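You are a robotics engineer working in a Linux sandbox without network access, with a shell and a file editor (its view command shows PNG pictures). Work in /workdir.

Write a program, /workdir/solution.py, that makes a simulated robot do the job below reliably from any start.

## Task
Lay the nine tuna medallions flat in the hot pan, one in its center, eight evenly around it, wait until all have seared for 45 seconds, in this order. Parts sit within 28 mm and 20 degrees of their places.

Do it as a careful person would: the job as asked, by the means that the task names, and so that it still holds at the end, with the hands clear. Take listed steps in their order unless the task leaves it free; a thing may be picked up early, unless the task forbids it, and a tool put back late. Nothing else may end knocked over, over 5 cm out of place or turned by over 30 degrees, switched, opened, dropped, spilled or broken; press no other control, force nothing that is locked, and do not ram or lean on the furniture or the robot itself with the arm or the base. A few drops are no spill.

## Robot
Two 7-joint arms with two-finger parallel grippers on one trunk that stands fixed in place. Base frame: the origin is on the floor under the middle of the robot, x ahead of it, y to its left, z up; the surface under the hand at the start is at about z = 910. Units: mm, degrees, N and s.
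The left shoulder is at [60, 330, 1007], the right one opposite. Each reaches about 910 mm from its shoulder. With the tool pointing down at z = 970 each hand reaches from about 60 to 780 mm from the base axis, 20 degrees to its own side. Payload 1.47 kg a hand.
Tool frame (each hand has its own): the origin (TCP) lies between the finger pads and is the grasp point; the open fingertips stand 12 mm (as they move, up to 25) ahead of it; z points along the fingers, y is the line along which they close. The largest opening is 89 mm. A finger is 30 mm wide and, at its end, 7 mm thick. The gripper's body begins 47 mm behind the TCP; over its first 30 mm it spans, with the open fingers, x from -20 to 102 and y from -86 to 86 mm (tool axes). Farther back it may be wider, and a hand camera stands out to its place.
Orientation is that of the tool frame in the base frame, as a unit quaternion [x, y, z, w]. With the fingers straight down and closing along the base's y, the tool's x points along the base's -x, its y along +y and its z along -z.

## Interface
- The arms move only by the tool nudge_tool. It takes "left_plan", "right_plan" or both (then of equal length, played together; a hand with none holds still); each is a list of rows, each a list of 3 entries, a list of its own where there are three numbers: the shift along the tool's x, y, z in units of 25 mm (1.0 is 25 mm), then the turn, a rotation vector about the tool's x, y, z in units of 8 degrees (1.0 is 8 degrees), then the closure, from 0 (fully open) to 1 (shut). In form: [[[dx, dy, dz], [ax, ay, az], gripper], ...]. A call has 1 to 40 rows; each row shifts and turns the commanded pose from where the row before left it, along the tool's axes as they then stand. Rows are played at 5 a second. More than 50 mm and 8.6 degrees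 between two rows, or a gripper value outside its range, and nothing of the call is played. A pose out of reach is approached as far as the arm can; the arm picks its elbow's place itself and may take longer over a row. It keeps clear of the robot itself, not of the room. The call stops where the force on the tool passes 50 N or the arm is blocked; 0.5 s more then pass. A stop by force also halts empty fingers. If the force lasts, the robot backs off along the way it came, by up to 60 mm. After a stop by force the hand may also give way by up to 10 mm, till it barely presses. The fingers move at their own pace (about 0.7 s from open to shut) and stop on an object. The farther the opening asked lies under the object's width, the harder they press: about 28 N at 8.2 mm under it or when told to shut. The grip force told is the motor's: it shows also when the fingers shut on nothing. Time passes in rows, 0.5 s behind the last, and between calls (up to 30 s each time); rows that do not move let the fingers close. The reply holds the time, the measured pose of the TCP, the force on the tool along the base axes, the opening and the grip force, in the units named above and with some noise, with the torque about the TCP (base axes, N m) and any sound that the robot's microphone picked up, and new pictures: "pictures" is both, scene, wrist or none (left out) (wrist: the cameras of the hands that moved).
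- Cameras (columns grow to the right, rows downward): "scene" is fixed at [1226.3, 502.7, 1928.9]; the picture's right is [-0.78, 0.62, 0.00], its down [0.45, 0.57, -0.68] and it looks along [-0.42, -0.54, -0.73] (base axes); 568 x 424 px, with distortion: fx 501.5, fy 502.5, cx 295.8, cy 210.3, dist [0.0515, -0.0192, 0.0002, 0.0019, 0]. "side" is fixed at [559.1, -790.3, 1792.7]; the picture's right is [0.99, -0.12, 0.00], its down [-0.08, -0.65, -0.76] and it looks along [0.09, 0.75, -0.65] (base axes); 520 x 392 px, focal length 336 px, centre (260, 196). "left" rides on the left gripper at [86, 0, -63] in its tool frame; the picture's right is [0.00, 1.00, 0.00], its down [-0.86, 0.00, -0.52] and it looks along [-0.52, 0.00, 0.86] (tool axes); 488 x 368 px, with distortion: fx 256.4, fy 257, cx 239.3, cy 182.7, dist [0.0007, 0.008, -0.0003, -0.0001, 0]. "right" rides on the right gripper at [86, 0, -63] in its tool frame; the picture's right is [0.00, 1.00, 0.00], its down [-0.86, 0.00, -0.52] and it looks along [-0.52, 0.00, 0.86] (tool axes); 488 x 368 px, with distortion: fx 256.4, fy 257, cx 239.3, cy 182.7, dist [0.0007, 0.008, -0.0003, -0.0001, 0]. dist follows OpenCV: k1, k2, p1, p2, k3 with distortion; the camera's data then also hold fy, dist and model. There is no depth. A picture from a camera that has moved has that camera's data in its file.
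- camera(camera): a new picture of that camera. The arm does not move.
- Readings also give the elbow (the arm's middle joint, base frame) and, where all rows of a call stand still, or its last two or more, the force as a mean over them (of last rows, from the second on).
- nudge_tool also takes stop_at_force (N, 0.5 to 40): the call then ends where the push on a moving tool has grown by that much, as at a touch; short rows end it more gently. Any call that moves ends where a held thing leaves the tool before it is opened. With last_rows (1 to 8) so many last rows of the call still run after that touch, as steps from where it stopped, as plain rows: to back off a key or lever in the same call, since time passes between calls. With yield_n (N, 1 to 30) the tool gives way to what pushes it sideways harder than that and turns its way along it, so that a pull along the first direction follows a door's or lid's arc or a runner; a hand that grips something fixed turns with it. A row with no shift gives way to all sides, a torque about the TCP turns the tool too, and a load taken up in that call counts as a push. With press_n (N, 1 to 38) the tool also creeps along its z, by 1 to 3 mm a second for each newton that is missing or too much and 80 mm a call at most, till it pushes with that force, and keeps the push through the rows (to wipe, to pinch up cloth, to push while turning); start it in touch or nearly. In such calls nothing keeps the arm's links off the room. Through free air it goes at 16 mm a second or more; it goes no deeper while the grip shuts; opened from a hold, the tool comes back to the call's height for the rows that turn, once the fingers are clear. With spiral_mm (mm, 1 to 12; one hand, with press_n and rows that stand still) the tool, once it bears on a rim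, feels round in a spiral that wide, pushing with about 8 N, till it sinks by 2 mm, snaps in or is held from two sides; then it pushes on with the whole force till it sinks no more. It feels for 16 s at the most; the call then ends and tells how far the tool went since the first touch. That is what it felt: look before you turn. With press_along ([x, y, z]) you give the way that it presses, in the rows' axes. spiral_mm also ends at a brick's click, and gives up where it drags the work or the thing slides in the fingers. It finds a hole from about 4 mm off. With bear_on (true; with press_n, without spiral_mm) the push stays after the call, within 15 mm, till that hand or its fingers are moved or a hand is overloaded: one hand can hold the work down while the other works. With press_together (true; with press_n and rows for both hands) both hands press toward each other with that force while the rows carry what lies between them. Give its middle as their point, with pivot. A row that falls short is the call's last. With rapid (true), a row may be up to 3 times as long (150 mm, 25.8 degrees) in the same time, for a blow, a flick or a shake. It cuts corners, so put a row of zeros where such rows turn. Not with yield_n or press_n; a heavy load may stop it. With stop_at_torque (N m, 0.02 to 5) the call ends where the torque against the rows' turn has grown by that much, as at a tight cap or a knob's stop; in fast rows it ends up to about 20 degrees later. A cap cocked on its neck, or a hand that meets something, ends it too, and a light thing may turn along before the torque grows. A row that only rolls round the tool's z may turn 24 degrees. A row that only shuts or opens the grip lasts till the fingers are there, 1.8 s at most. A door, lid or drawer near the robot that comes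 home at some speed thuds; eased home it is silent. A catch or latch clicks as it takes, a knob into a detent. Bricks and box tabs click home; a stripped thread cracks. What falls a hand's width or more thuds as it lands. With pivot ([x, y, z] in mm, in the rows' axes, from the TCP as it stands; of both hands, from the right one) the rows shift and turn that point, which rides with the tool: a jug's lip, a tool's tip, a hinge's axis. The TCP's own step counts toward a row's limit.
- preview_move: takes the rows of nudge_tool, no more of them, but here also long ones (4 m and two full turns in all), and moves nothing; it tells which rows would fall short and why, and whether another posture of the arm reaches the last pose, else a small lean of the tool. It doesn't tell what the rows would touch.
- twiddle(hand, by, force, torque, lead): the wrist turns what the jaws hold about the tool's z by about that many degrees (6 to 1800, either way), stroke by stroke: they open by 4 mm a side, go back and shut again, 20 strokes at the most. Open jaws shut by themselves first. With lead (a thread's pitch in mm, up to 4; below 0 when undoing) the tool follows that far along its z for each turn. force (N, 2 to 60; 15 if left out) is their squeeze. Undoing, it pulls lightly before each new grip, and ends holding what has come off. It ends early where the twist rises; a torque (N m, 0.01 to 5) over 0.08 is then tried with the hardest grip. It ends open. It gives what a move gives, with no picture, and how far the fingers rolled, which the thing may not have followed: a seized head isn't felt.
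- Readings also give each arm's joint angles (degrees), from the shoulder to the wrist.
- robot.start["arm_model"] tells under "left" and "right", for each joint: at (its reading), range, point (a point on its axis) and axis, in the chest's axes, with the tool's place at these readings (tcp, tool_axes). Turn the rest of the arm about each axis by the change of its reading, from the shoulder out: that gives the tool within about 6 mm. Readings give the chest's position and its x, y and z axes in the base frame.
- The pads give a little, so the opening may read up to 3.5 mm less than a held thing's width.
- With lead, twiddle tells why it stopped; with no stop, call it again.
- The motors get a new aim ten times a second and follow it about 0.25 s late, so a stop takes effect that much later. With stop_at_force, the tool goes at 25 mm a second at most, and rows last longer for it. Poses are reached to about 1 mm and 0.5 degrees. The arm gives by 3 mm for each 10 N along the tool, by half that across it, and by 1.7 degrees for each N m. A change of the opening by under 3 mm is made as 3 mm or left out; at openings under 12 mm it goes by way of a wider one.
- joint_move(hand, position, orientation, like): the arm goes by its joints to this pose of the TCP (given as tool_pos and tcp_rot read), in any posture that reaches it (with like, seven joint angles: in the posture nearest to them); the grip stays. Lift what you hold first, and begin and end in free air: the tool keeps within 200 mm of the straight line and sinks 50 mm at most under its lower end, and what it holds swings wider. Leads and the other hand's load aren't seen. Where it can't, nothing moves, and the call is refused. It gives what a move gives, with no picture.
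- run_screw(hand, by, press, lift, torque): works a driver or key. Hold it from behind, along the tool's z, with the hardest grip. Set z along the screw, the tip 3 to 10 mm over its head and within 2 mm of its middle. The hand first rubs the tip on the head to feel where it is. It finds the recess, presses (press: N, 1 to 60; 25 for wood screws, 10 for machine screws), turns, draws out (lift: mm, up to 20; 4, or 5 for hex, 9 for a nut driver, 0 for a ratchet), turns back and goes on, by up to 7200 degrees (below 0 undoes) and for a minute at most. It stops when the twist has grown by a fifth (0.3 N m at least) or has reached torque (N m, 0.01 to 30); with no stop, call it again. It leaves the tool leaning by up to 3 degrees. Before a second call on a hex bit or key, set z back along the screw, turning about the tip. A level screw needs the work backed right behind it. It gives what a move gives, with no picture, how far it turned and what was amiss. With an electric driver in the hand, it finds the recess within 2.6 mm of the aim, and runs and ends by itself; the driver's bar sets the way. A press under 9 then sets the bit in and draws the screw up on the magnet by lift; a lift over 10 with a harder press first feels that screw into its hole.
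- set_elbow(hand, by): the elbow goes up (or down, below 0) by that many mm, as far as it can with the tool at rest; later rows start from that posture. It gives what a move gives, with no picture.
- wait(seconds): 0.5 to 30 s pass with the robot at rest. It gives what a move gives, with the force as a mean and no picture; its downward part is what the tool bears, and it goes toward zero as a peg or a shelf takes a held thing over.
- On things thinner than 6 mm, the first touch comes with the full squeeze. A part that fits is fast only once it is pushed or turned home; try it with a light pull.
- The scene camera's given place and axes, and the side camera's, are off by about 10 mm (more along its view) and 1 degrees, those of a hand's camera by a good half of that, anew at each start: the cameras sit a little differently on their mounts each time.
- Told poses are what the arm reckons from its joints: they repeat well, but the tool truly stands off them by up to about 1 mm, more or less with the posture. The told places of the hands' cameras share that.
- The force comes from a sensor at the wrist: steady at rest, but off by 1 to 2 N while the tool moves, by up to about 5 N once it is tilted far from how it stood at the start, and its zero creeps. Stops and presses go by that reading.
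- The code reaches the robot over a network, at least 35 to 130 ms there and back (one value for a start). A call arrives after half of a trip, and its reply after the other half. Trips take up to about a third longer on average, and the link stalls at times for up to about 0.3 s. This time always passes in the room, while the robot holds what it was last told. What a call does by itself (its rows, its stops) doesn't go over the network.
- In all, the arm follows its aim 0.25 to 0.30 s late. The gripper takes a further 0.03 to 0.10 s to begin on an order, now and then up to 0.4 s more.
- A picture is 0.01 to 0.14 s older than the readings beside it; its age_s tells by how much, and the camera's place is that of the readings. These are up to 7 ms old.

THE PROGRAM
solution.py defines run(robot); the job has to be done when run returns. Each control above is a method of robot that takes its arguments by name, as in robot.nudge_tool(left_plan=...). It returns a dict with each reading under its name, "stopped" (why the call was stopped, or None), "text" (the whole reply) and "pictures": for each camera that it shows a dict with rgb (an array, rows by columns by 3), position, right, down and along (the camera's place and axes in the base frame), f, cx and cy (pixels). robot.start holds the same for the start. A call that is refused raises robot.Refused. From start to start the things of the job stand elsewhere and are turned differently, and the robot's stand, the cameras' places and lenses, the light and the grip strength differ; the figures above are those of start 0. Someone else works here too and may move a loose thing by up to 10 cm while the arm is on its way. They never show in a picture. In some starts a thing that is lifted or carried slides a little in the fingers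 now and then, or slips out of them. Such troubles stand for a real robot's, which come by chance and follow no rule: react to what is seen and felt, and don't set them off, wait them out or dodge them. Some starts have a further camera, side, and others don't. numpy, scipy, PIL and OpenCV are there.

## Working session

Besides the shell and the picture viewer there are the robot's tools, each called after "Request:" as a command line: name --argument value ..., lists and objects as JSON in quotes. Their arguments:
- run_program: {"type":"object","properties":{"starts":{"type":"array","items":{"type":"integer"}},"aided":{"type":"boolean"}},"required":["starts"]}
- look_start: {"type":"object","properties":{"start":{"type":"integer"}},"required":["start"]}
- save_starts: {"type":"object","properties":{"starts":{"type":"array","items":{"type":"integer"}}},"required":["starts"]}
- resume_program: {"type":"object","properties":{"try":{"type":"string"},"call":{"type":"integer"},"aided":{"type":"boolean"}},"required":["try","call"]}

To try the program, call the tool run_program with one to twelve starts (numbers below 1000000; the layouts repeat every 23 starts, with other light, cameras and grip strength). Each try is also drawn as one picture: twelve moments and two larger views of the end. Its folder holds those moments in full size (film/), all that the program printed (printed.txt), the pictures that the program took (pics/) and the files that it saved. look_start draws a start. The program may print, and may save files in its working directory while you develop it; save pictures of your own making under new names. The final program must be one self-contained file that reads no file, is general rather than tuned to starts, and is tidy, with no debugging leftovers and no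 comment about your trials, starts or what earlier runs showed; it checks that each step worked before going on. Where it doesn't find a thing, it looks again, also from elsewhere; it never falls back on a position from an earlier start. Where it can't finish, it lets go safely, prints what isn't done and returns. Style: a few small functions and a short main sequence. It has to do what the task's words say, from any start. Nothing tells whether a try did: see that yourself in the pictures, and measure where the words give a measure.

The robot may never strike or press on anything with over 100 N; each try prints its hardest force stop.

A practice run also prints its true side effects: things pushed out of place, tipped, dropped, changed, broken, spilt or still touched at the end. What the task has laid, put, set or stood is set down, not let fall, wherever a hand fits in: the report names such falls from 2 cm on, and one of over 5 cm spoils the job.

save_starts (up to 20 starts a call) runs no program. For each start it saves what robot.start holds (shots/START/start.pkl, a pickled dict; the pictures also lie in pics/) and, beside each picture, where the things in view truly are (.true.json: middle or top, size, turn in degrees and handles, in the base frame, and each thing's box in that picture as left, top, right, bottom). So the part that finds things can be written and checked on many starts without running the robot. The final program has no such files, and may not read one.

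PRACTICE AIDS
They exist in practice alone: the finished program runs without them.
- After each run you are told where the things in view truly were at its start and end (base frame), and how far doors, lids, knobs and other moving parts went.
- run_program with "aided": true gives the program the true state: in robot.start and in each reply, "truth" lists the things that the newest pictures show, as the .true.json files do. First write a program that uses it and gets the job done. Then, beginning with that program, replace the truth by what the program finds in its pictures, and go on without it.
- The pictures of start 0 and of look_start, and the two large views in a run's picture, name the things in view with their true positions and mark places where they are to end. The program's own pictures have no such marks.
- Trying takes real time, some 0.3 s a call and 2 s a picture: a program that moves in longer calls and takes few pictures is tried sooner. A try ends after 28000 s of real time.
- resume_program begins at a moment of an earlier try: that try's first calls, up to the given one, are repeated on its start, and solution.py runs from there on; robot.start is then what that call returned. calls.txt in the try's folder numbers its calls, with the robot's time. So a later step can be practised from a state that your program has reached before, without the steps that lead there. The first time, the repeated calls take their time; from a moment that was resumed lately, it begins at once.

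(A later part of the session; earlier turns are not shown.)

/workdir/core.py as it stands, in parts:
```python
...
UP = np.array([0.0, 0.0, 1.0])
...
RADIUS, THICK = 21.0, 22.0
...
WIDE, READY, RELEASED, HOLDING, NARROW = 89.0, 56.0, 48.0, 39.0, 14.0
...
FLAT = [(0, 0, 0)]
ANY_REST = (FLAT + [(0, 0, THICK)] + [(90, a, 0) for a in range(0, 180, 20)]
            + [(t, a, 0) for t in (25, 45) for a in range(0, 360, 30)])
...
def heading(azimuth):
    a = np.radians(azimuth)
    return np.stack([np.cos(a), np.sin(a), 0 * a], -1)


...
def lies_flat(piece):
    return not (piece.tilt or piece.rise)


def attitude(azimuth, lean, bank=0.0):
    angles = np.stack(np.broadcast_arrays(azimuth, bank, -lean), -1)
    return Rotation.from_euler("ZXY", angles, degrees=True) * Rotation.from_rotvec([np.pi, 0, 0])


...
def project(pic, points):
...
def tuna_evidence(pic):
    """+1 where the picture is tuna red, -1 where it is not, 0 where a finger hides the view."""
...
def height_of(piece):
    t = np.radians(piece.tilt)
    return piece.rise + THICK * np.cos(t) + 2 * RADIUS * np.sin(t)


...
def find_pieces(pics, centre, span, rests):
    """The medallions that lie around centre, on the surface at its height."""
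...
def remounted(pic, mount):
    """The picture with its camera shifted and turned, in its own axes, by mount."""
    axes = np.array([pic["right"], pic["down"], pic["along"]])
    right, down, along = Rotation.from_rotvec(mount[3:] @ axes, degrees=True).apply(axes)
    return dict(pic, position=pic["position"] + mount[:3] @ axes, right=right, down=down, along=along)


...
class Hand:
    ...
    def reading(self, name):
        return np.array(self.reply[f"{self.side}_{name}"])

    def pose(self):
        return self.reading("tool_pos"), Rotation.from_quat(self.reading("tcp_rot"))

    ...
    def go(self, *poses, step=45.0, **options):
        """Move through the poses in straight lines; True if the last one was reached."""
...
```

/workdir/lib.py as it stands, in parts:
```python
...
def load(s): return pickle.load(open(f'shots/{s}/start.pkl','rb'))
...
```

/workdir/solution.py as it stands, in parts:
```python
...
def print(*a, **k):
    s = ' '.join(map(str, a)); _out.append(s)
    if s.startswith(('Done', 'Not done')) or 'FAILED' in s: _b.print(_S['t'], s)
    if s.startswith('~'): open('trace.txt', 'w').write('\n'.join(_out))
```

```bash
cd /workdir; grep -v '^    \.' runs/009_start0/trace.txt | head -90 | cut -c1-260
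```

```text
> 0 prepare
> 6.4 calibrate left
< calibrate pan [858.    0.  935.5] 9: (319,-36 e1)(319,39 e1)(319,114 e2)(391,-36 e0)(461,40 e2)(461,115 e3)(391,40 e1)(390,114 e2)(462,-36 e2) [ 0.5  2.6 -1.4  0.1  0.2  0.4]
> 18.6 calibrate right
< calibrate pan [858.    0.  935.5] 9: (319,-37 e0)(318,114 e1)(318,39 e0)(463,-35 e0)(392,-36 e1)(462,41 e0)(390,115 e1)(391,40 e1)(461,116 e2) [-3.8  2.   0.  -0.5  0.4 -0.2]
< prepare pan [864.   -9.  935.5] 9: (319,-37 e0)(318,114 e1)(318,39 e0)(463,-35 e0)(392,-36 e1)(462,41 e0)(390,115 e1)(391,40 e1)(461,116 e2) [ 75.7 -18.9  -0. ]
> 30.5 transfer 1: (391,40 e1) 0 right
> 30.5 pick right [390.8  39.6 914. ] 118.2 50.0
> 42.2 carry right 
> 45.6 set_down right [855.2 -12.5 969.7] 
> 51.3 check_pan right
< check_pan pan [867.   -7.  935.5] 9: (319,-37 e0)(318,114 e1)(318,39 e0)(463,-35 e0)(392,-36 e1)(462,41 e0)(390,115 e1)(461,116 e2)(864,-11 e2) 
> 52.7 transfer 1: (461,116 e2) 1 right
> 52.7 pick right [460.8 115.6 914. ] 118.0 57.5
> 61.3 carry right 
> 64.6 set_down right [904.9 -34.  972.4] 
> 70.4 check_pan right
< check_pan pan [867.   -6.  935.5] 9: (319,-37 e0)(318,114 e1)(318,39 e0)(463,-35 e0)(392,-36 e1)(462,41 e0)(390,115 e1)(919,-37 e0)(860,-6 e1) 
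> 71.8 slide right 1 24.0
> 77.2 check_pan right
< check_pan pan [867.   -6.  935.5] 9: (319,-37 e0)(318,114 e1)(318,39 e0)(463,-35 e0)(392,-36 e1)(462,41 e0)(390,115 e1)(917,-38 e2)(859,-6 e1) 
> 83.7 check_pan right
< check_pan pan [867.   -6.  935.5] 9: (319,-37 e0)(318,114 e1)(318,39 e0)(463,-35 e0)(392,-36 e1)(462,41 e0)(390,115 e1)(918,-37 e1)(859,-6 e1) 
> 85.5 transfer 1: (918,-37 e1) 1 right
> 85.5 pick right [918.  -37.  935.5] 18.9 57.5
> 95.4 carry right 
> 97.1 set_down right [900.3 -39.5 968.3] 
> 103.7 check_pan right
< check_pan pan [867.   -6.  935.5] 9: (319,-37 e0)(318,114 e1)(318,39 e0)(463,-35 e0)(392,-36 e1)(462,41 e0)(390,115 e1)(911,-36 e1)(859,-6 e1) 
> 105.3 slide right 1 19.1
> 110.3 check_pan right
< check_pan pan [867.   -6.  935.5] 9: (319,-37 e0)(318,114 e1)(318,39 e0)(463,-35 e0)(392,-36 e1)(462,41 e0)(390,115 e1)(911,-36 e1)(859,-6 e1) 
> 118.8 check_pan right
< check_pan pan [867.   -6.  935.5] 9: (319,-37 e0)(318,114 e1)(318,39 e0)(463,-35 e0)(392,-36 e1)(462,41 e0)(390,115 e1)(911,-36 e1)(859,-6 e1) 
> 120.9 transfer 1: (911,-36 e1) 1 right
> 120.9 pick right [911.  -36.  935.5] 9.1 57.5
> 130.6 carry right 
> 131.8 set_down right [900.3 -39.5 968.3] 
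> 138.7 check_pan right
< check_pan pan [867.   -6.  935.5] 9: (319,-37 e0)(318,114 e1)(318,39 e0)(463,-35 e0)(392,-36 e1)(462,41 e0)(390,115 e1)(911,-36 e1)(859,-6 e1) 
> 140.3 slide right 1 19.1
> 145.6 check_pan right
< check_pan pan [867.   -6.  935.5] 9: (319,-37 e0)(318,114 e1)(318,39 e0)(463,-35 e0)(392,-36 e1)(462,41 e0)(390,115 e1)(911,-36 e1)(859,-6 e1) 
> 153.7 check_pan right
< check_pan pan [867.   -6.  935.5] 9: (319,-37 e0)(318,114 e1)(318,39 e0)(463,-35 e0)(392,-36 e1)(462,41 e0)(390,115 e1)(911,-36 e1)(859,-6 e1) 
> 155.8 transfer 1: (911,-36 e1) 1 right
> 155.8 pick right [911.  -36.  935.5] 9.1 57.5
> 165.9 carry right 
> 167.1 set_down right [900.3 -39.5 968.3] 
> 172.8 check_pan right
< check_pan pan [866.   -6.  935.5] 9: (319,-37 e0)(318,114 e1)(318,39 e0)(463,-35 e0)(392,-36 e1)(462,41 e0)(390,115 e1)(910,-36 e2)(858,-6 e1) 
> 174.4 slide right 1 19.1
> 179.6 check_pan right
< check_pan pan [866.   -6.  935.5] 9: (319,-37 e0)(318,114 e1)(318,39 e0)(463,-35 e0)(392,-36 e1)(462,41 e0)(390,115 e1)(911,-36 e1)(859,-5 e0) 
> 186.4 check_pan right
< check_pan pan [867.   -6.  935.5] 9: (319,-37 e0)(318,114 e1)(318,39 e0)(463,-35 e0)(392,-36 e1)(462,41 e0)(390,115 e1)(910,-36 e2)(859,-6 e1) 
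> 188.1 transfer 1: (910,-36 e2) 1 right
> 188.1 pick right [910.  -36.  935.5] 9.1 57.5
> 198.7 carry right 
> 199.9 set_down right [900.3 -39.5 968.3] 
> 205.8 check_pan right
< check_pan pan [866.   -6.  935.5] 9: (319,-37 e0)(318,114 e1)(318,39 e0)(463,-35 e0)(392,-36 e1)(462,41 e0)(390,115 e1)(913,-35 e0)(859,-5 e0) 
> 207.3 slide right 1 19.1
> 212.7 check_pan right
< check_pan pan [867.   -7.  935.5] 9: (319,-37 e0)(318,114 e1)(318,39 e0)(463,-35 e0)(392,-36 e1)(462,41 e0)(390,115 e1)(912,-37 e2)(859,-7 e2) 
> 219.4 check_pan right
< check_pan pan [867.   -7.  935.5] 9: (319,-37 e0)(318,114 e1)(318,39 e0)(463,-35 e0)(392,-36 e1)(462,41 e0)(390,115 e1)(911,-36 e2)(858,-6 e1) 
> 220.8 transfer 1: (911,-36 e2) 1 right
> 220.8 pick right [911.  -36.  935.5] 9.1 57.5
> 230.1 carry right 
> 231.1 set_down right [900.3 -40.5 968.3] 
> 237.8 check_pan right
< check_pan pan [867.   -7.  935.5] 9: (319,-37 e0)(318,114 e1)(318,39 e0)(463,-35 e0)(392,-36 e1)(462,41 e0)(390,115 e1)(911,-37 e1)(859,-6 e1) 
> 239.4 slide right 1 19.0
> 245.6 check_pan right
< check_pan pan [867.   -6.  935.5] 9: (319,-37 e0)(318,114 e1)(318,39 e0)(463,-35 e0)(392,-36 e1)(462,41 e0)(390,115 e1)(911,-37 e1)(859,-6 e1) 
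> 253.7 check_pan right
< check_pan pan [867.   -7.  935.5] 9: (319,-37 e0)(318,114 e1)(318,39 e0)(463,-35 e0)(392,-36 e1)(462,41 e0)(390,115 e1)(911,-37 e1)(859,-6 e1) 
> 255.0 transfer 1: (911,-37 e1) 1 right
> 255.0 pick right [911.  -37.  935.5] 9.0 57.5
> 264.1 carry right 
> 265.2 set_down right [900.3 -40.5 968.3] 
> 270.9 check_pan right
< check_pan pan [867.   -6.  935.5] 9: (319,-37 e0)(318,114 e1)(318,39 e0)(463,-35 e0)(392,-36 e1)(462,41 e0)(390,115 e1)(911,-37 e2)(859,-6 e1) 
> 272.5 slide right 1 19.0
> 278.4 check_pan right
< check_pan pan [867.   -6.  935.5] 9: (319,-37 e0)(318,114 e1)(318,39 e0)(463,-35 e0)(392,-36 e1)(462,41 e0)(390,115 e1)(912,-37 e1)(859,-6 e1) 
> 285.8 check_pan right
< check_pan pan [866.   -6.  935.5] 9: (319,-37 e0)(318,114 e1)(318,39 e0)(463,-35 e0)(392,-36 e1)(462,41 e0)(390,115 e1)(911,-37 e2)(858,-6 e1) 
> 287.1 transfer 1: (911,-37 e2) 1 right
```

```bash
cd /workdir && awk '/> 30.5 transfer/,/> 120.9 transfer/' runs/009_start0/trace.txt | cut -c1-200; cat runs/009_start0/calls.txt | sed -n 36,62p | cut -c1-150
```

```text
> 30.5 transfer 1: (391,40 e1) 0 right
> 30.5 pick right [390.8  39.6 914. ] 118.2 50.0
    . 37.4 r 12 [ 396.9   31.9 1008. ] F[ 0.6 -0.2  0.2] w56.0 0.1 q[ -18    3   46  119   52   70 -114] 
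    . 38.6 r 2 [393.2  32.4 967.8] F[0.7 0.1 0.1] w56.0 0.0 q[ -17    7   46  122   52   65 -118] 
    . 40.0 r 4 [395.1  32.1 947.9] F[ 0.6 -0.2  0.3] w56.0 0.1 q[ -16    9   46  123   51   62 -118] 
    . 41.0 r 1 [395.   32.1 948. ] F[ 0.4 -0.5  0.3] w40.9 3.9 q[ -16    9   46  123   51   62 -118] 
    . 42.2 r 3 [394.   32.2 988.6] F[ 0.6 -0.1 -0.4] w40.9 4.2 q[ -17    5   46  120   52   68 -116] 
> 42.2 carry right 
    . 45.6 r 13 [ 854.9  -12.8 1051.5] F[ 0.3 -0.1 -0.5] w40.9 3.9 q[25 54 -7 47 10 29 -4] 
> 45.6 set_down right [855.2 -12.5 969.7] 
    . 47.0 r 3 [855.4 -13.3 991.4] F[ 0.1  0.2 -0.7] w40.9 4.0 q[26 55 -7 55 10 20 -5] 
    . 48.9 r 6 [855.  -13.1 970.2] F[ 0.2 -0.3  1.5] w40.9 4.0 q[25 56 -6 56 10 18 -6] 
    . 49.9 r 1 [855.2 -12.6 969.2] F[-0.1  0.   0. ] w47.5 0.0 q[25 56 -6 56 10 18 -6] 
    . 51.3 r 4 [ 855.2  -13.6 1049.7] F[ 0.3 -0.4 -0.1] w47.5 0.1 q[25 54 -7 46  9 30 -4] 
> 51.3 check_pan right
    . 52.7 r 3 [ 756.5  -51.4 1060.8] F[-0.1  0.1 -0.1] w88.7 0.1 q[28 26 -7 88  8 21 -5] 
< check_pan pan [867.   -7.  935.5] 9: (319,-37 e0)(318,114 e1)(318,39 e0)(463,-35 e0)(392,-36 e1)(462,41 e0)(390,115 e1)(461,116 e2)(864,-11 e2) 
> 52.7 transfer 1: (461,116 e2) 1 right
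> 52.7 pick right [460.8 115.6 914. ] 118.0 57.5
    . 56.6 r 13 [ 466.7  103.3 1005.7] F[ 0.4 -0.4  0.3] w56.0 0.0 q[  -2   25   38   98   47   66 -109] 
    . 57.8 r 2 [466.8 105.2 966.4] F[ 0.4 -0.3  0.2] w56.0 0.0 q[  -2   28   37  100   47   62 -112] 
    . 59.2 r 4 [466.9 105.1 947.1] F[ 0.4 -0.1  0.1] w56.0 0.0 q[  -1   30   37  101   47   60 -114] 
    . 60.2 r 1 [467.  105.2 947. ] F[ 0.5 -0.4  0.1] w40.3 3.5 q[  -1   30   37  101   48   60 -114] 
    . 61.3 r 2 [466.7 105.3 987. ] F[ 0.5 -0.2  0. ] w40.3 3.4 q[  -2   27   38   99   47   64 -110] 
> 61.3 carry right 
    . 64.6 r 13 [ 889.8  -37.8 1051. ] F[ 0.1 -0.3 -0.4] w40.3 3.0 q[ 29  61 -22  42  22  21 -19] 
> 64.6 set_down right [904.9 -34.  972.4] 
    . 66.0 r 3 [904.9 -32.9 995.4] F[-0.2 -0.7 -0.7] w40.3 3.3 q[ 26  73 -21  29  21  21 -16] 
    . 67.9 r 6 [905.  -35.2 972.3] F[0.1 0.3 1.8] w40.3 4.0 q[ 26  73 -20  33  21  18 -18] 
    . 69.0 r 1 [904.9 -35.5 969.7] F[ 0.  -0.1  0.6] w48.1 0.1 q[ 26  73 -20  33  21  17 -18] 
    . 70.4 r 4 [ 892.1  -39.9 1051.2] F[ 0.1  0.3 -0.1] w48.1 0.0 q[ 28  62 -21  40  21  21 -19] 
> 70.4 check_pan right
    . 71.8 r 4 [ 758.9  -49.1 1058.6] F[ 0.4  0.6 -0.4] w88.7 0.0 q[ 43  30 -26  85  25  24 -16] 
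< check_pan pan [867.   -6.  935.5] 9: (319,-37 e0)(318,114 e1)(318,39 e0)(463,-35 e0)(392,-36 e1)(462,41 e0)(390,115 e1)(919,-37 e0)(860,-6 e1) 
> 71.8 slide right 1 24.0
    . 73.2 r 3 [ 875.8  -55.8 1054. ] F[-0.3  0.2  1.2] w14.0 0.0 q[ 25  53 -13  53  33  20 -26] 
    . 74.7 r 4 [875.9 -57.6 992.9] F[2.4 2.  3.8] w14.0 0.1 q[ 24  55  -7  58  36  12 -33] 
    . 75.8 r 6 [875.4 -57.7 992.2] F[0.2 0.3 0.1] w14.0 0.0 q[ 24  55  -7  58  35  12 -33] STOP in row 3 (right hand): the force on the tool changed by as muc
    . 77.2 r 3 [ 875.8  -59.6 1052.4] F[0.4 0.1 0.4] w14.0 0.1 q[ 24  52 -11  54  32  19 -27] 
> 77.2 check_pan right
    . 78.5 r 3 [ 759.5  -48.6 1060. ] F[-0.2  0.3  0. ] w88.7 0.1 q[ 41  29 -23  86  23  23 -14] 
< check_pan pan [867.   -6.  935.5] 9: (319,-37 e0)(318,114 e1)(318,39 e0)(463,-35 e0)(392,-36 e1)(462,41 e0)(390,115 e1)(917,-38 e2)(859,-6 e1) 
    . 80.1 r 3 [ 873.4  -57.6 1049.4] F[0.1 0.3 0.3] w13.7 0.0 q[ 24  52 -10  55  31  18 -26] 
    . 81.3 r 3 [874.2 -56.9 993.3] F[1.9 2.3 3. ] w13.7 0.0 q[ 22  54  -4  60  33  10 -32] 
    . 82.3 r 6 [873.9 -56.9 992.6] F[0.  0.8 0.4] w13.7 0.1 q[ 23  54  -5  59  32  11 -31] STOP in row 2 (right hand): the force on the tool changed by as muc
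    . 83.7 r 3 [ 873.7  -57.4 1053.4] F[-0.1  0.1  0.3] w13.7 0.2 q[ 24  51  -9  56  30  17 -26] 
> 83.7 check_pan right
    . 85.5 r 3 [ 760.4  -50.3 1059.4] F[0.1 0.  0.1] w88.7 0.0 q[ 39  29 -21  85  21  23 -13] 
< check_pan pan [867.   -6.  935.5] 9: (319,-37 e0)(318,114 e1)(318,39 e0)(463,-35 e0)(392,-36 e1)(462,41 e0)(390,115 e1)(918,-37 e1)(859,-6 e1) 
> 85.5 transfer 1: (918,-37 e1) 1 right
> 85.5 pick right [918.  -37.  935.5] 18.9 57.5
    . 87.6 r 4 [ 890.   -44.8 1054.5] F[-0.1 -0.1  1.2] w56.0 0.1 q[ 26  60 -16  41  23  23 -10] 
    . 92.0 r 18 [908.5 -43.9 964.5] F[0.1 0.  0. ] w56.0 0.1 q[ 23  74 -15  29  22  20  -9] 
    . 93.0 r 1 [908.5 -43.6 964.5] F[0.1 0.3 0.4] w40.9 3.4 q[ 23  74 -15  29  22  20  -9] 
    . 95.4 r 5 [ 891.6  -46.3 1050.6] F[ 0.3  0.3 -0.2] w40.3 3.5 q[ 26  60 -16  42  22  22 -10] 
> 95.4 carry right 
    . 97.1 r 1 [ 890.6  -43.  1051.2] F[0.1 0.2 0. ] w40.3 3.1 q[ 26  60 -16  41  22  23  -9] 
> 97.1 set_down right [900.3 -39.5 968.3] 
    . 98.7 r 4 [900.9 -40.2 990.4] F[ 0.6 -0.1 -0.4] w40.3 3.7 q[ 24  67 -13  38  22  18 -11] 
    . 101.1 r 6 [900.  -39.4 969. ] F[0.2 0.6 1.6] w40.3 3.5 q[ 25  68 -12  40  22  15 -12] STOP in row 6 (right hand): the force on the tool changed by as muc
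    . 102.1 r 1 [900.  -39.4 968.7] F[0.2 0.2 0.4] w48.1 0.1 q[ 25  68 -12  40  22  15 -12] 
    . 103.7 r 4 [ 891.3  -42.9 1050.3] F[0.  0.2 0.2] w48.1 0.1 q[ 25  61 -14  41  21  22  -9] 
> 103.7 check_pan right
    . 105.3 r 4 [ 759.8  -48.4 1060.9] F[0.1 0.  0.6] w88.4 0.0 q[ 36  28 -17  85  17  23 -10] 
< check_pan pan [867.   -6.  935.5] 9: (319,-37 e0)(318,114 e1)(318,39 e0)(463,-35 e0)(392,-36 e1)(462,41 e0)(390,115 e1)(911,-36 e1)(859,-6 e1) 
> 105.3 slide right 1 19.1
    . 106.8 r 3 [ 866.1  -51.7 1049.5] F[ 0.3  0.4 -0.1] w13.7 0.0 q[ 27  50 -12  60  21  14 -13] 
    . 108.0 r 3 [865.7 -51.4 992.7] F[1.8 1.2 2.3] w13.7 0.1 q[ 26  52  -8  64  22   7 -15] 
    . 109.1 r 6 [865.6 -51.2 992.3] F[0.4 0.7 1. ] w13.7 0.0 q[ 26  52  -8  64  22   7 -15] STOP in row 2 (right hand): the force on the tool changed by as muc
    . 110.3 r 3 [ 864.8  -51.4 1051.4] F[-0.1  0.2 -0.1] w13.7 0.1 q[ 26  49 -12  60  20  14 -12] 
> 110.3 check_pan right
    . 112.4 r 3 [ 761.4  -49.6 1060. ] F[0.2 0.1 0.2] w88.4 0.0 q[ 34  28 -15  85  15  23 -10] 
< check_pan pan [867.   -6.  935.5] 9: (319,-37 e0)(318,114 e1)(318,39 e0)(463,-35 e0)(392,-36 e1)(462,41 e0)(390,115 e1)(911,-36 e1)(859,-6 e1) 
    . 115.2 r 3 [ 865.3  -51.9 1050.6] F[0.  0.3 0.3] w14.4 0.1 q[ 26  49 -11  60  19  14 -11] 
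    . 116.4 r 3 [865.3 -52.4 992.7] F[1.6 2.  2.7] w14.4 0.1 q[ 25  52  -7  64  20   7 -14] 
    . 117.5 r 6 [865.8 -51.9 991.4] F[0.1 1.1 1.2] w14.4 0.2 q[ 25  52  -8  64  19   8 -14] STOP in row 2 (right hand): the force on the tool changed by as muc
    . 118.8 r 3 [ 864.5  -51.6 1052. ] F[0.2 0.1 0.5] w14.4 0.1 q[ 26  49 -10  61  18  14 -11] 
> 118.8 check_pan right
    . 120.9 r 3 [ 760.8  -48.8 1060.1] F[0.  0.1 0.4] w88.7 0.0 q[ 33  28 -14  85  14  23  -8] 
< check_pan pan [867.   -6.  935.5] 9: (319,-37 e0)(318,114 e1)(318,39 e0)(463,-35 e0)(392,-36 e1)(462,41 e0)(390,115 e1)(911,-36 e1)(859,-6 e1) 
> 120.9 transfer 1: (911,-36 e1) 1 right
36 61.3 s nudge_tool
37 64.6 s nudge_tool
38 66.0 s nudge_tool
39 67.9 s nudge_tool
40 69.0 s nudge_tool
41 70.4 s nudge_tool
42 71.8 s nudge_tool
43 71.9 s camera
44 73.2 s nudge_tool
45 74.7 s nudge_tool
46 75.8 s nudge_tool
47 77.2 s nudge_tool
48 78.5 s nudge_tool
49 78.6 s camera
50 80.1 s nudge_tool
51 81.3 s nudge_tool
52 82.3 s nudge_tool
53 83.7 s nudge_tool
54 85.5 s nudge_tool
55 85.6 s camera
56 87.6 s nudge_tool
57 87.7 s camera
58 92.0 s nudge_tool
59 93.0 s nudge_tool
60 95.4 s nudge_tool
61 97.1 s nudge_tool
62 98.7 s nudge_tool
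```

```bash
cd /workdir && cat > exp.py <<'E'

def run(robot):
    np.set_printoptions(suppress=True, precision=2, linewidth=200)
    h = Hand(robot, "right"); h.opening = NARROW
    def show(tag):
        h.reply = robot.wait(seconds=0.5)
        pos, rot = h.pose(); F = h.reading("force"); T = h.reading("torque") * 1000
        f, t = rot.inv().apply(F), rot.inv().apply(T)
        print(tag, pos, 'F', F, 'tool F', f, 'T', t, 'line', np.cross(f, t) / (f @ f + 1e-6))
    show('start')
    pos, rot = h.pose()
    h.go((pos - 4 * UP, rot), step=1, stop_at_force=6)
    show('pressed')
    for c in ("scene", "side", "right"): robot.camera(camera=c)
    l = Hand(robot, "left")
    r = attitude(-60.0, 62.0)
    l.go((np.array([680, 170, 1080.0]), r))
    robot.camera(camera="left")
E
cat core.py exp.py > solution.py
```

```text
(no output)
```

Request:
resume_program --try "009_start0" --call 45 --aided true

```text
start 0: the program ran to its end; ended at 82 s after 8 calls; force stops 0; side effects: pan is still touched; picture: runs/010_start0/film.png
truly, at the start (base frame, mm): tuna medallion middle [463.0, -35.0, 925.0], turned 91.0 degrees; tuna medallion middle [462.0, 41.0, 925.0], turned 131.0 degrees; tuna medallion middle [462.0, 117.0, 925.0], turned 171.0 degrees; tuna medallion middle [391.0, -36.0, 925.0], turned -149.0 degrees; tuna medallion middle [390.0, 40.0, 925.0], turned -109.0 degrees; tuna medallion middle [390.0, 116.0, 925.0], turned -69.0 degrees; tuna medallion middle [319.0, -37.0, 925.0], turned -29.0 degrees; tuna medallion middle [318.0, 39.0, 925.0], turned 11.0 degrees; tuna medallion middle [318.0, 115.0, 925.0], turned 51.0 degrees; saute pan middle [942.0, 56.0, 993.0], turned 38.0 degrees; medallion tray middle [390.0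, 40.0, 915.0], turned 91.0 degrees; turner middle [570.0, 0.0, 920.0], turned -84.0 degrees; tongs middle [610.0, -315.0, 925.0], turned 94.0 degrees
truly, at the end (base frame, mm): tuna medallion middle [463.0, -35.0, 925.0], turned 91.0 degrees; tuna medallion middle [462.0, 41.0, 925.0], turned 131.0 degrees; tuna medallion middle [919.0, -37.0, 947.0], turned 75.0 degrees; tuna medallion middle [391.0, -36.0, 925.0], turned -149.0 degrees; tuna medallion middle [859.0, -5.0, 947.0], turned 155.0 degrees; tuna medallion middle [390.0, 116.0, 925.0], turned -69.0 degrees; tuna medallion middle [319.0, -37.0, 925.0], turned -29.0 degrees; tuna medallion middle [318.0, 39.0, 925.0], turned 11.0 degrees; tuna medallion middle [318.0, 115.0, 925.0], turned 51.0 degrees; saute pan middle [942.0, 56.0, 993.0], turned 38.0 degrees; burner grate middle [857.0, 21.0, 920.0], turned 90.0 degrees; drip bowl middle [857.0, 21.0, 893.0], turned 90.0 degrees; burner grate middle [857.0, -263.0, 920.0], turned 91.0 degrees; drip bowl middle [857.0, -263.0, 893.0], turned 90.0 degrees; turner middle [570.0, 0.0, 920.0], turned -84.0 degrees; oven temperature dial middle [970.0, 39.0, 726.0], turned to 0.0 degrees (shut 0.0, open 260.0)
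truly, parts that move: timer dial turns from 0 (shut) to 240 (open) degrees: 0 at the start, 0 to 0 on the way, 0 at the end; timer start button slides from 0 (shut) to 2 (open) mm: -0 at the start, -0 to -0 on the way, -0 at the end; pilot igniter button slides from 0 (shut) to 5 (open) mm: -0 at the start, -0 to -0 on the way, -0 at the end; oven temperature dial turns from 0 (shut) to 260 (open) degrees: 0 at the start, 0 to 0 on the way, 0 at the end
start [875.9 -57.6 992.4] F [2.2 1.7 3.8] tool F [ 4.66 -0.63  0.21] T [ -84.22 -413.84  -25.4 ] line [  4.71   4.53 -89.4 ]
pressed [875.7 -57.7 991.9] F [2.4 1.7 6.7] tool F [ 7.2  -0.51 -1.23] T [ -88.51 -729.72  -75.31] line [-15.98  12.15 -98.92]
```

```bash
cd /workdir && ls runs/010_start0/pics/ && python - <<'E'
from PIL import Image
import glob, json, numpy as np
from core import project
fs=sorted(glob.glob('runs/010_start0/pics/*.png'))[-4:]
out=Image.new('RGB',(1400,1000))
for i,f in enumerate(fs):
    im=Image.open(f); j=json.load(open(f[:-4]+'.json'))
    if 'scene' in f or 'side' in f:
        pic={k:np.array(v) if isinstance(v,list) else v for k,v in j.items()}
        u,v=project(pic,np.array([800,-60,1000.]))
        w=105 if 'scene' in f else 77
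        im=im.crop((int(u-w),int(v-w/1.4),int(u+w),int(v+w/1.4)))
    out.paste(im.resize((700,500),Image.LANCZOS),(i%2*700,i//2*500))
out.save('v/c1.png')
E
```

```text
062_scene.json
062_scene.png
063_side.json
063_side.png
064_right.json
064_right.png
066_left.json
066_left.png
```

View /workdir/v/c1.png

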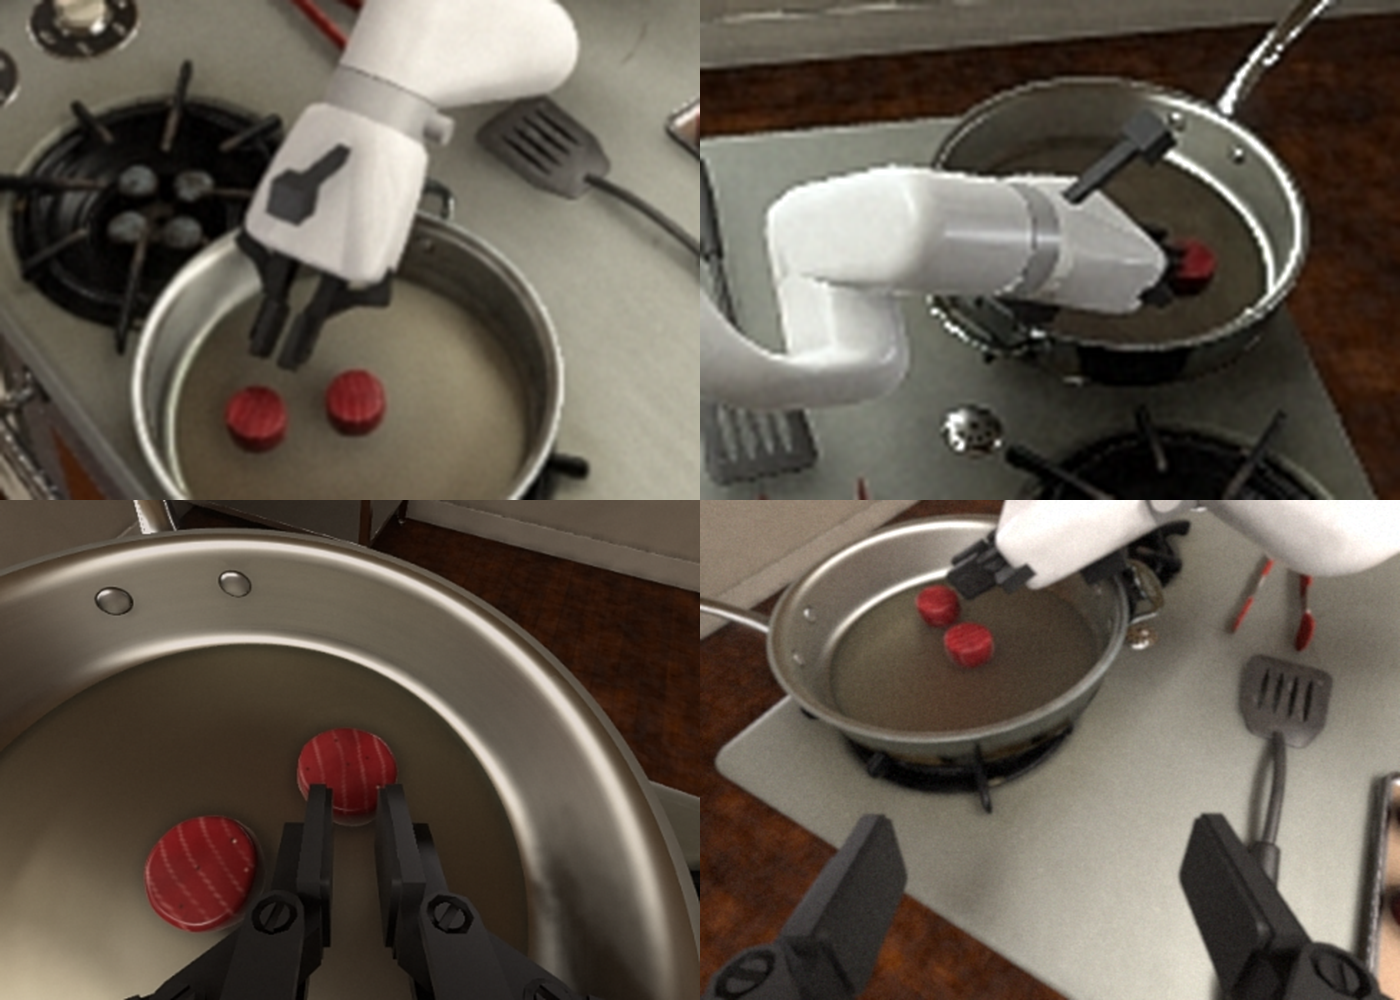

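```bash
cd /workdir && cat > exp.py <<'E'

def run(robot):
    import pickle
    np.set_printoptions(suppress=True, precision=2, linewidth=200)
    h = Hand(robot, "right"); h.opening = NARROW
    l = Hand(robot, "left")
    pos, rot = h.pose()
    h.go((pos + 70 * UP, rot)); h.opening = RELEASED
    out = []
    l.go((np.array([600, 110, 1200.0]), attitude(-90.0, 60.0)), (np.array([600, 90, 1130.0]), attitude(-90.0, 110.0)))
    for az, lean, bank in ((0, 57.5, 0), (0, 90, -50), (0, 90, 50), (0, 90, 90)):
        h.go((np.array([700, -90, 1130.0 if lean < 60 else 1190]), attitude(az, lean, bank)))
        p = robot.camera(camera="left")["pictures"]["left"]
        out.append((remounted(p, np.array([0.5, 2.6, -1.4, 0.1, 0.2, 0.4])), h.pose()[0], h.pose()[1].as_quat()))
    pickle.dump(out, open('hand.pkl', 'wb'))
E
cat core.py exp.py > solution.py
```

```text
(no output)
```

Request:
resume_program --try "009_start0" --call 45 --aided true

```text
start 0: the program ran to its end; ended at 89 s after 10 calls; force stops 0; side effects: none; picture: runs/011_start0/film.png
truly, at the start (base frame, mm): tuna medallion middle [463.0, -35.0, 925.0], turned 91.0 degrees; tuna medallion middle [462.0, 41.0, 925.0], turned 131.0 degrees; tuna medallion middle [462.0, 117.0, 925.0], turned 171.0 degrees; tuna medallion middle [391.0, -36.0, 925.0], turned -149.0 degrees; tuna medallion middle [390.0, 40.0, 925.0], turned -109.0 degrees; tuna medallion middle [390.0, 116.0, 925.0], turned -69.0 degrees; tuna medallion middle [319.0, -37.0, 925.0], turned -29.0 degrees; tuna medallion middle [318.0, 39.0, 925.0], turned 11.0 degrees; tuna medallion middle [318.0, 115.0, 925.0], turned 51.0 degrees; saute pan middle [942.0, 56.0, 993.0], turned 38.0 degrees; medallion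 tray middle [390.0, 40.0, 915.0], turned 91.0 degrees; turner middle [570.0, 0.0, 920.0], turned -84.0 degrees; tongs middle [610.0, -315.0, 925.0], turned 94.0 degrees
truly, at the end (base frame, mm): tuna medallion middle [463.0, -35.0, 925.0], turned 91.0 degrees; tuna medallion middle [462.0, 41.0, 925.0], turned 131.0 degrees; tuna medallion middle [919.0, -37.0, 947.0], turned 75.0 degrees; tuna medallion middle [391.0, -36.0, 925.0], turned -149.0 degrees; tuna medallion middle [859.0, -5.0, 947.0], turned 155.0 degrees; tuna medallion middle [390.0, 116.0, 925.0], turned -69.0 degrees; tuna medallion middle [319.0, -37.0, 925.0], turned -29.0 degrees; tuna medallion middle [318.0, 39.0, 925.0], turned 11.0 degrees; tuna medallion middle [318.0, 115.0, 925.0], turned 51.0 degrees; saute pan middle [942.0, 56.0, 993.0], turned 38.0 degrees; turner middle [570.0, 0.0, 920.0], turned -84.0 degrees; medallion tray middle [390.0, 40.0, 915.0], turned 91.0 degrees; burner grate middle [857.0, 21.0, 920.0], turned 90.0 degrees; drip bowl middle [857.0, 21.0, 893.0], turned 90.0 degrees; burner grate middle [857.0, -263.0, 920.0], turned 91.0 degrees; tongs middle [610.0, -315.0, 925.0], turned 94.0 degrees
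truly, parts that move: oven temperature dial turns from 0 (shut) to 260 (open) degrees: 0 at the start, 0 to 0 on the way, 0 at the end
```

```bash
cd /workdir && cat > hv.py <<'E'
import pickle, numpy as np, cv2, sys
from core import *
D=pickle.load(open('runs/011_start0/hand.pkl','rb'))
ims=[]
box=eval(sys.argv[1]) if len(sys.argv)>1 else None
for p,pos,q in D:
    rot=Rotation.from_quat(q)
    im=np.uint8(255*(cv2.resize(p['rgb'],None,fx=2,fy=2,interpolation=cv2.INTER_CUBIC)/255.)**0.7)
    def P(pts): return np.int32(project(p,pos+rot.apply(np.array(pts,float)))*2+0.5)
    if box:
        import itertools
        c=np.array(list(itertools.product(*box)))
        for a,b in itertools.combinations(c,2):
            if (a!=b).sum()==1: cv2.polylines(im,[P([a,b])],False,(0,255,0),1)
    else:
      for z in range(-200,41,20):
        for x in range(-80,41,20):
            cv2.circle(im,tuple(map(int,P([[x,0,z]])[0])),2,(255,0,0) if (x==0 or z%100==0) else (0,255,0),-1)
    ims.append(im)
cv2.imwrite('v/c2.png',np.vstack([np.hstack(ims[:2]),np.hstack(ims[2:])])[...,::-1])
E
python hv.py
```

```text
(no output)
```

View /workdir/v/c2.png

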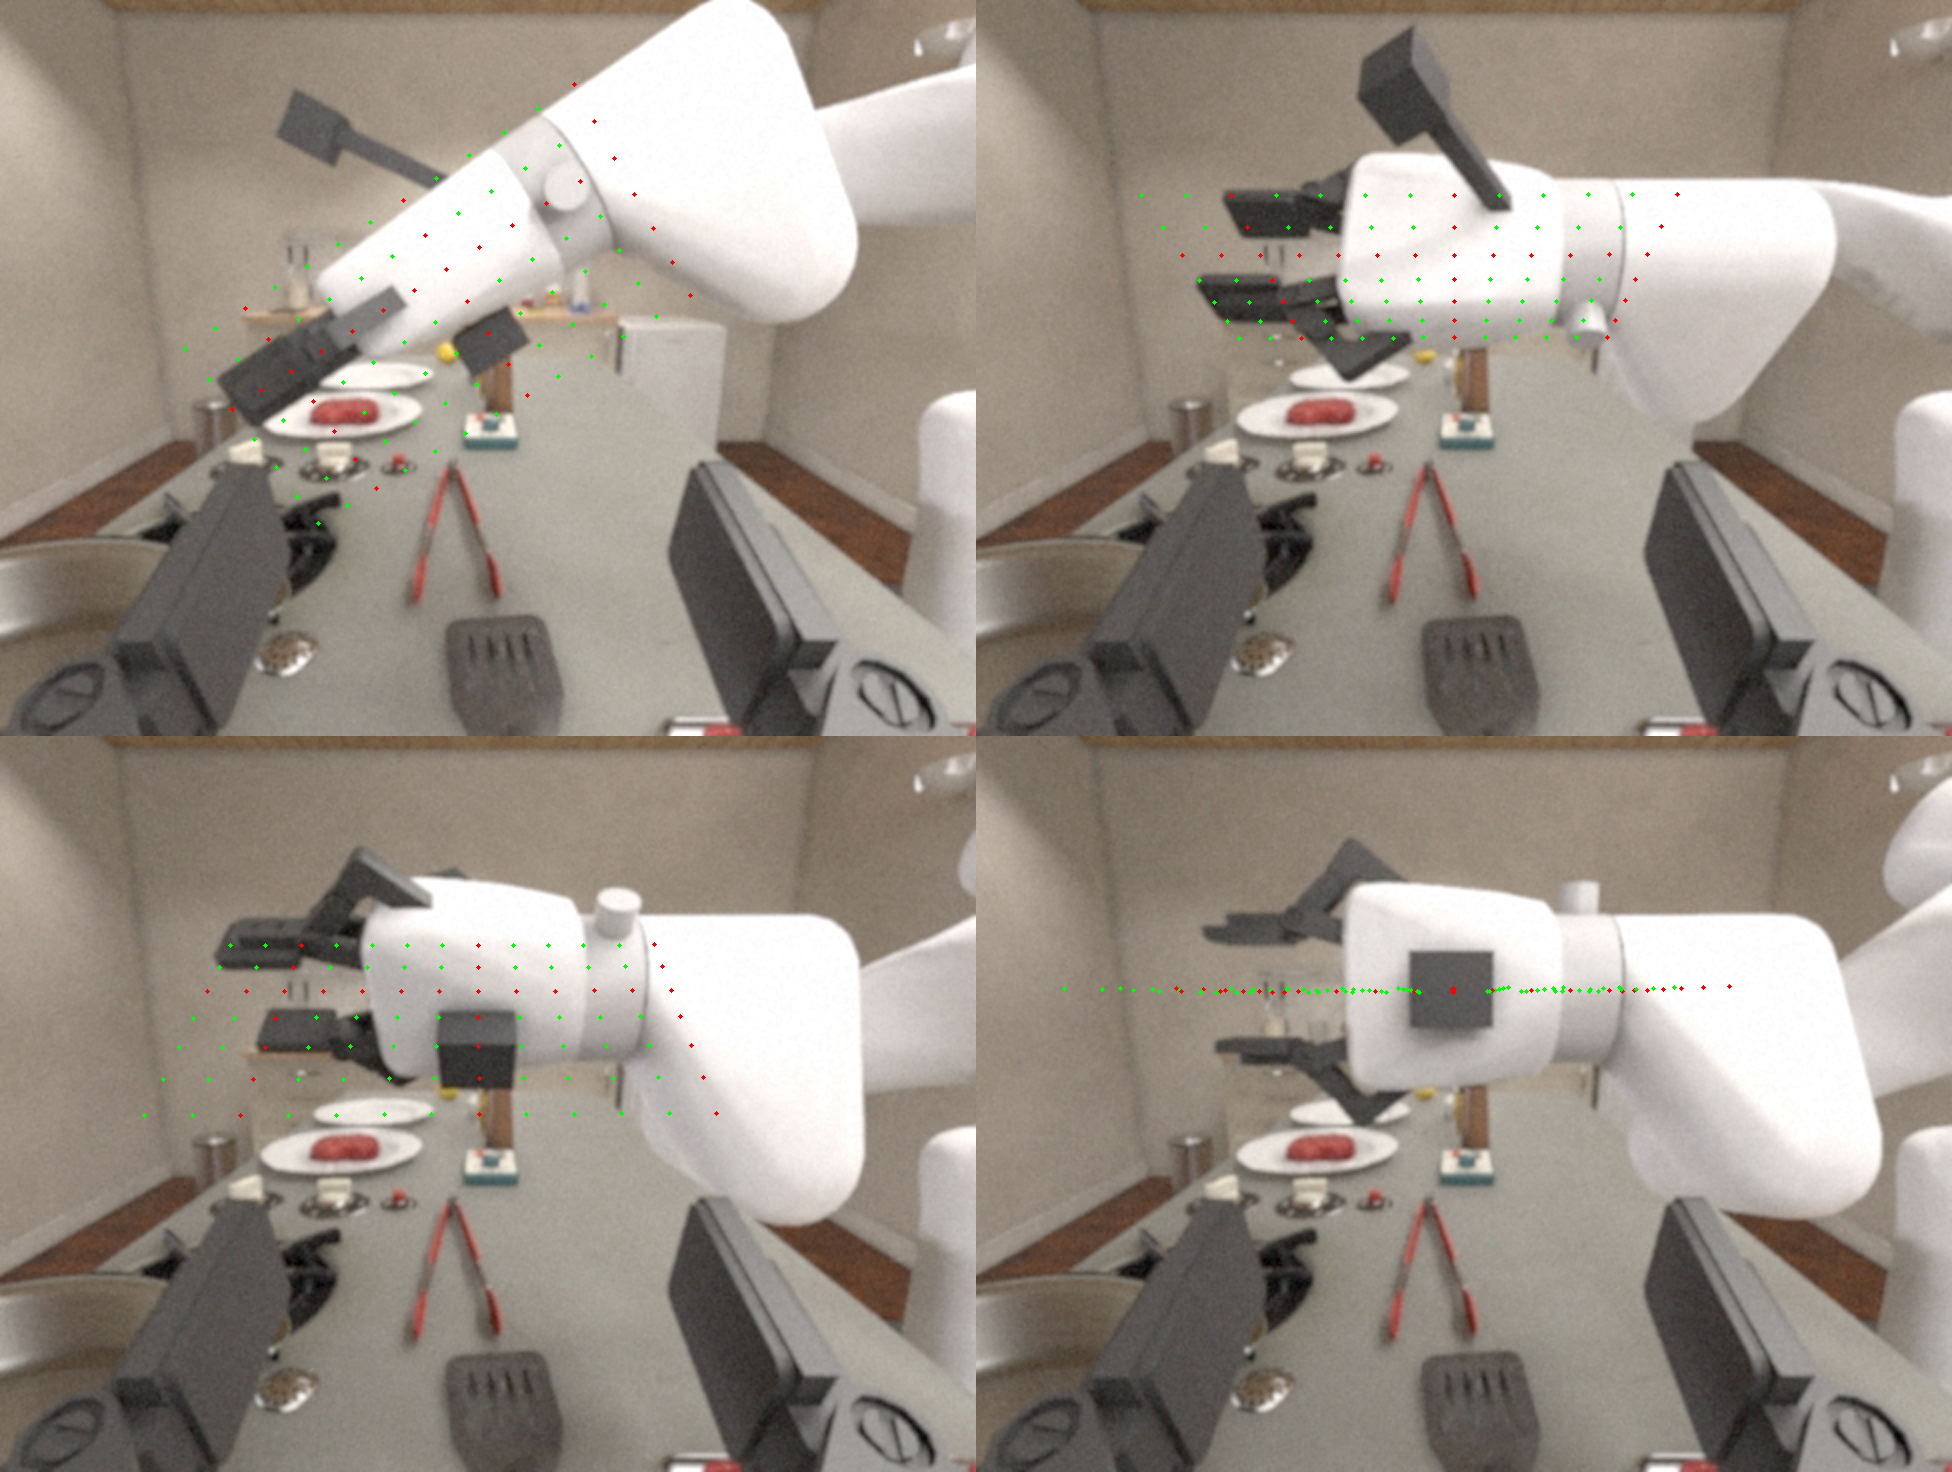

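```bash
cd /workdir && python hv.py "[(-54,-31),(-14,14),(-115,-84)]" && python - <<'E'
from PIL import Image
im=Image.open('/workdir/v/c2.png')
o=Image.new('RGB',(1200,400))
for i,(x,y) in enumerate([(490,340),(478,1045),(1452,990)]):
    o.paste(im.crop((x-100,y-100,x+100,y+100)).resize((400,400)),(400*i,0))
o.save('/workdir/v/c3.png')
E
```

```text
(no output)
```

View /workdir/v/c3.png

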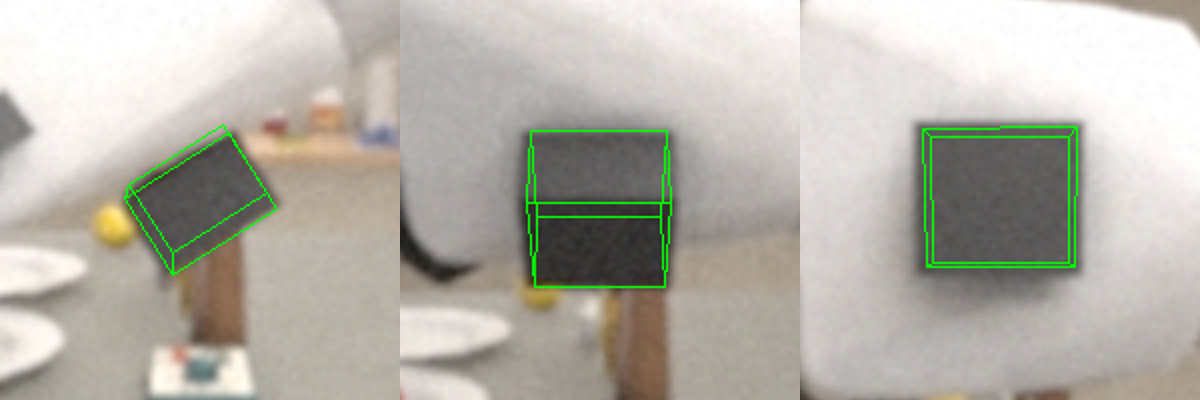

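```bash
cd /workdir && grep -E '^> [0-9.]+ (transfer|survey|recount|topple|empty)|FAILED' runs/009_start0/trace.txt | cut -c1-70 | awk '{k=$3" "$(NF-1)" "$NF; if (k!=p) print; p=k}' | head -70; grep -c STOP runs/009_start0/trace.txt; grep STOP runs/009_start0/trace.txt | grep -v 'force on the tool' | head
```

```text
> 30.5 transfer 1: (391,40 e1) 0 right
> 52.7 transfer 1: (461,116 e2) 1 right
> 1233.8 empty_places
> 1233.8 survey [866.   -6.  935.5]
> 1239.1 transfer 1: (916,-35 e2) 1 right
> 1516.3 transfer 1: (390,115 e1) 2 left
> 1629.0 transfer 1: (917,-34 e3) 1 right
< pick FAILED
> 1647.3 recount [889.2 -44.4 914. ]
> 1647.3 survey [889.2 -44.4 914. ]
> 1663.1 transfer 1: (899,-39 e2) 8 right
> 1683.5 transfer 1: (391,-36 e0) 1 right
< pick FAILED
> 1729.8 recount [886.7 -41.3 914. ]
> 1729.8 survey [886.7 -41.3 914. ]
> 1744.6 transfer 1: (915,-33 e4) 1 right
< pick FAILED
> 1754.8 recount [890.6 -43.1 914. ]
> 1754.8 survey [890.6 -43.1 914. ]
> 1768.5 transfer 1: (915,-32 e3) 1 right
< pick FAILED
> 1779.1 recount [889.8 -42.3 914. ]
> 1779.1 survey [889.8 -42.3 914. ]
> 1794.1 transfer 1: (916,-33 e3) 1 right
< pick FAILED
> 1804.7 recount [890.2 -41.3 914. ]
> 1804.7 survey [890.2 -41.3 914. ]
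> 1818.6 transfer 1: (915,-32 e3) 1 right
< pick FAILED
> 1828.8 recount [890.5 -42.8 914. ]
> 1828.8 survey [890.5 -42.8 914. ]
> 1844.6 transfer 1: (915,-32 e3) 1 right
< pick FAILED
> 1886.9 recount [891.  -44.6 914. ]
> 1886.9 survey [891.  -44.6 914. ]
> 1900.5 transfer 1: (914,-36 e3) 1 right
< pick FAILED
> 1911.8 recount [891.2 -46.  914. ]
> 1911.8 survey [891.2 -46.  914. ]
> 1927.4 transfer 1: (915,-36 e2) 1 right
< pick FAILED
> 1938.0 recount [891.5 -47.1 914. ]
> 1938.0 survey [891.5 -47.1 914. ]
> 1951.7 transfer 1: (914,-37 e4) 1 right
< pick FAILED
> 1962.0 recount [891.3 -45.7 914. ]
> 1962.0 survey [891.3 -45.7 914. ]
> 1975.8 transfer 1: (914,-37 e4) 1 right
< pick FAILED
> 1985.8 recount [888.9 -44.9 914. ]
> 1985.8 survey [888.9 -44.9 914. ]
> 2000.4 transfer 1: (915,-36 e2) 1 right
< pick FAILED
> 2010.9 recount [886.5 -43.8 914. ]
> 2010.9 survey [886.5 -43.8 914. ]
> 2024.8 transfer 1: (914,-36 e3) 1 right
> 2091.7 transfer 1: (462,-35 e1) 7 right
> 2114.0 transfer 1: (319,-37 e0) 6 right
> 2134.3 transfer 1: (317,114 e2) 5 right
> 2155.2 transfer 1: (918,-35 e3) 1 right
> 2249.3 transfer 1: (461,41 e1) 3 left
> 2273.2 transfer 1: (318,39 e0) 4 left
> 2293.1 empty_places
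> 2293.1 survey [866.   -6.  935.5]
> 2299.2 topple 1: (856,-6 ODD(0, 0, 22.0) e2)
> 2311.9 recount [856.   -6.  935.5]
> 2311.9 survey [856.   -6.  935.5]
> 2318.6 topple 1: (857,-7 ODD(45, 180, 0) e2)
> 2331.8 recount [857.   -7.  935.5]
> 2331.8 survey [857.   -7.  935.5]
146
    . 1647.3 r 5 [ 889.2  -44.4 1050.8] F[0.5 0.2 0.5] w38.3 0.1 q[18 58  3 44 -3 20  1] STOP in row 5 (right hand): the held thing left the tool; the comma
```

```bash
cd /workdir && cat > sl.py <<'E'
import pickle, sys, numpy as np, cv2
from core import *
def outline(piece):
    circle = RADIUS * heading(np.arange(0, 360, 15))
    edges = np.vstack([circle + THICK / 2 * UP, circle - THICK / 2 * UP])
    return piece.foot + height_of(piece) / 2 * UP + Rotation.from_rotvec(piece.tilt * heading(piece.facing + 90), degrees=True).apply(edges)
def show(e, out):
    pics=[dict(p,evidence=tuna_evidence(p)) for p in e['pics']]
    ps=find_pieces(pics,e['centre'],e['span'],ANY_REST if e['n']>1 else FLAT)
    print(e['t'],[(p.foot[:2].round().tolist(),)+tuple(p[1:]) for p in ps])
    top=[];bot=[]
    for p in pics:
        im=cv2.resize(p['rgb'],None,fx=1.3,fy=1.3); ev=cv2.resize(cv2.cvtColor(np.uint8(p['evidence']*100+110),cv2.COLOR_GRAY2RGB),None,fx=1.3,fy=1.3)
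        for q in ps:
            h=cv2.convexHull(np.int32(project(p,outline(q))*1.3+0.5))
            cv2.polylines(ev,[h],True,(0,255,0) if lies_flat(q) else (255,0,0),1)
        top.append(im);bot.append(ev)
    cv2.imwrite(out,np.vstack([np.hstack(top),np.hstack(bot)])[...,::-1])
if __name__=='__main__':
    L=pickle.load(open(f'runs/{sys.argv[1]}/log.pkl','rb'))
    print([e['t'] for e in L])
    t=float(sys.argv[2]); show(min(L,key=lambda e:abs(e['t']-t)),sys.argv[3])
E
python sl.py 009_start0 2299 v/s1.png
```

```text
[13.9, 26.5, 1239.1, 1654.2, 1663.1, 1735.5, 1744.6, 1760.2, 1768.5, 1785.9, 1794.1, 1810.0, 1818.6, 1836.3, 1844.6, 1892.1, 1900.5, 1918.6, 1927.4, 1943.4, 1951.7, 1967.6, 1975.8, 1991.8, 2000.4, 2016.5, 2024.8, 2299.2, 2318.6, 2336.9, 2344.7]
2299.2 [([888.0, -88.0], 0, 0, 0), ([856.0, -6.0], 0, 0, 22.0), ([915.0, 37.0], 0, 0, 0), ([845.0, -83.0], 0, 0, 0), ([918.0, -32.0], 0, 0, 0), ([798.0, -54.0], 0, 0, 0), ([825.0, 58.0], 0, 0, 0), ([788.0, 8.0], 0, 0, 0), ([882.0, 67.0], 0, 0, 0)]
```

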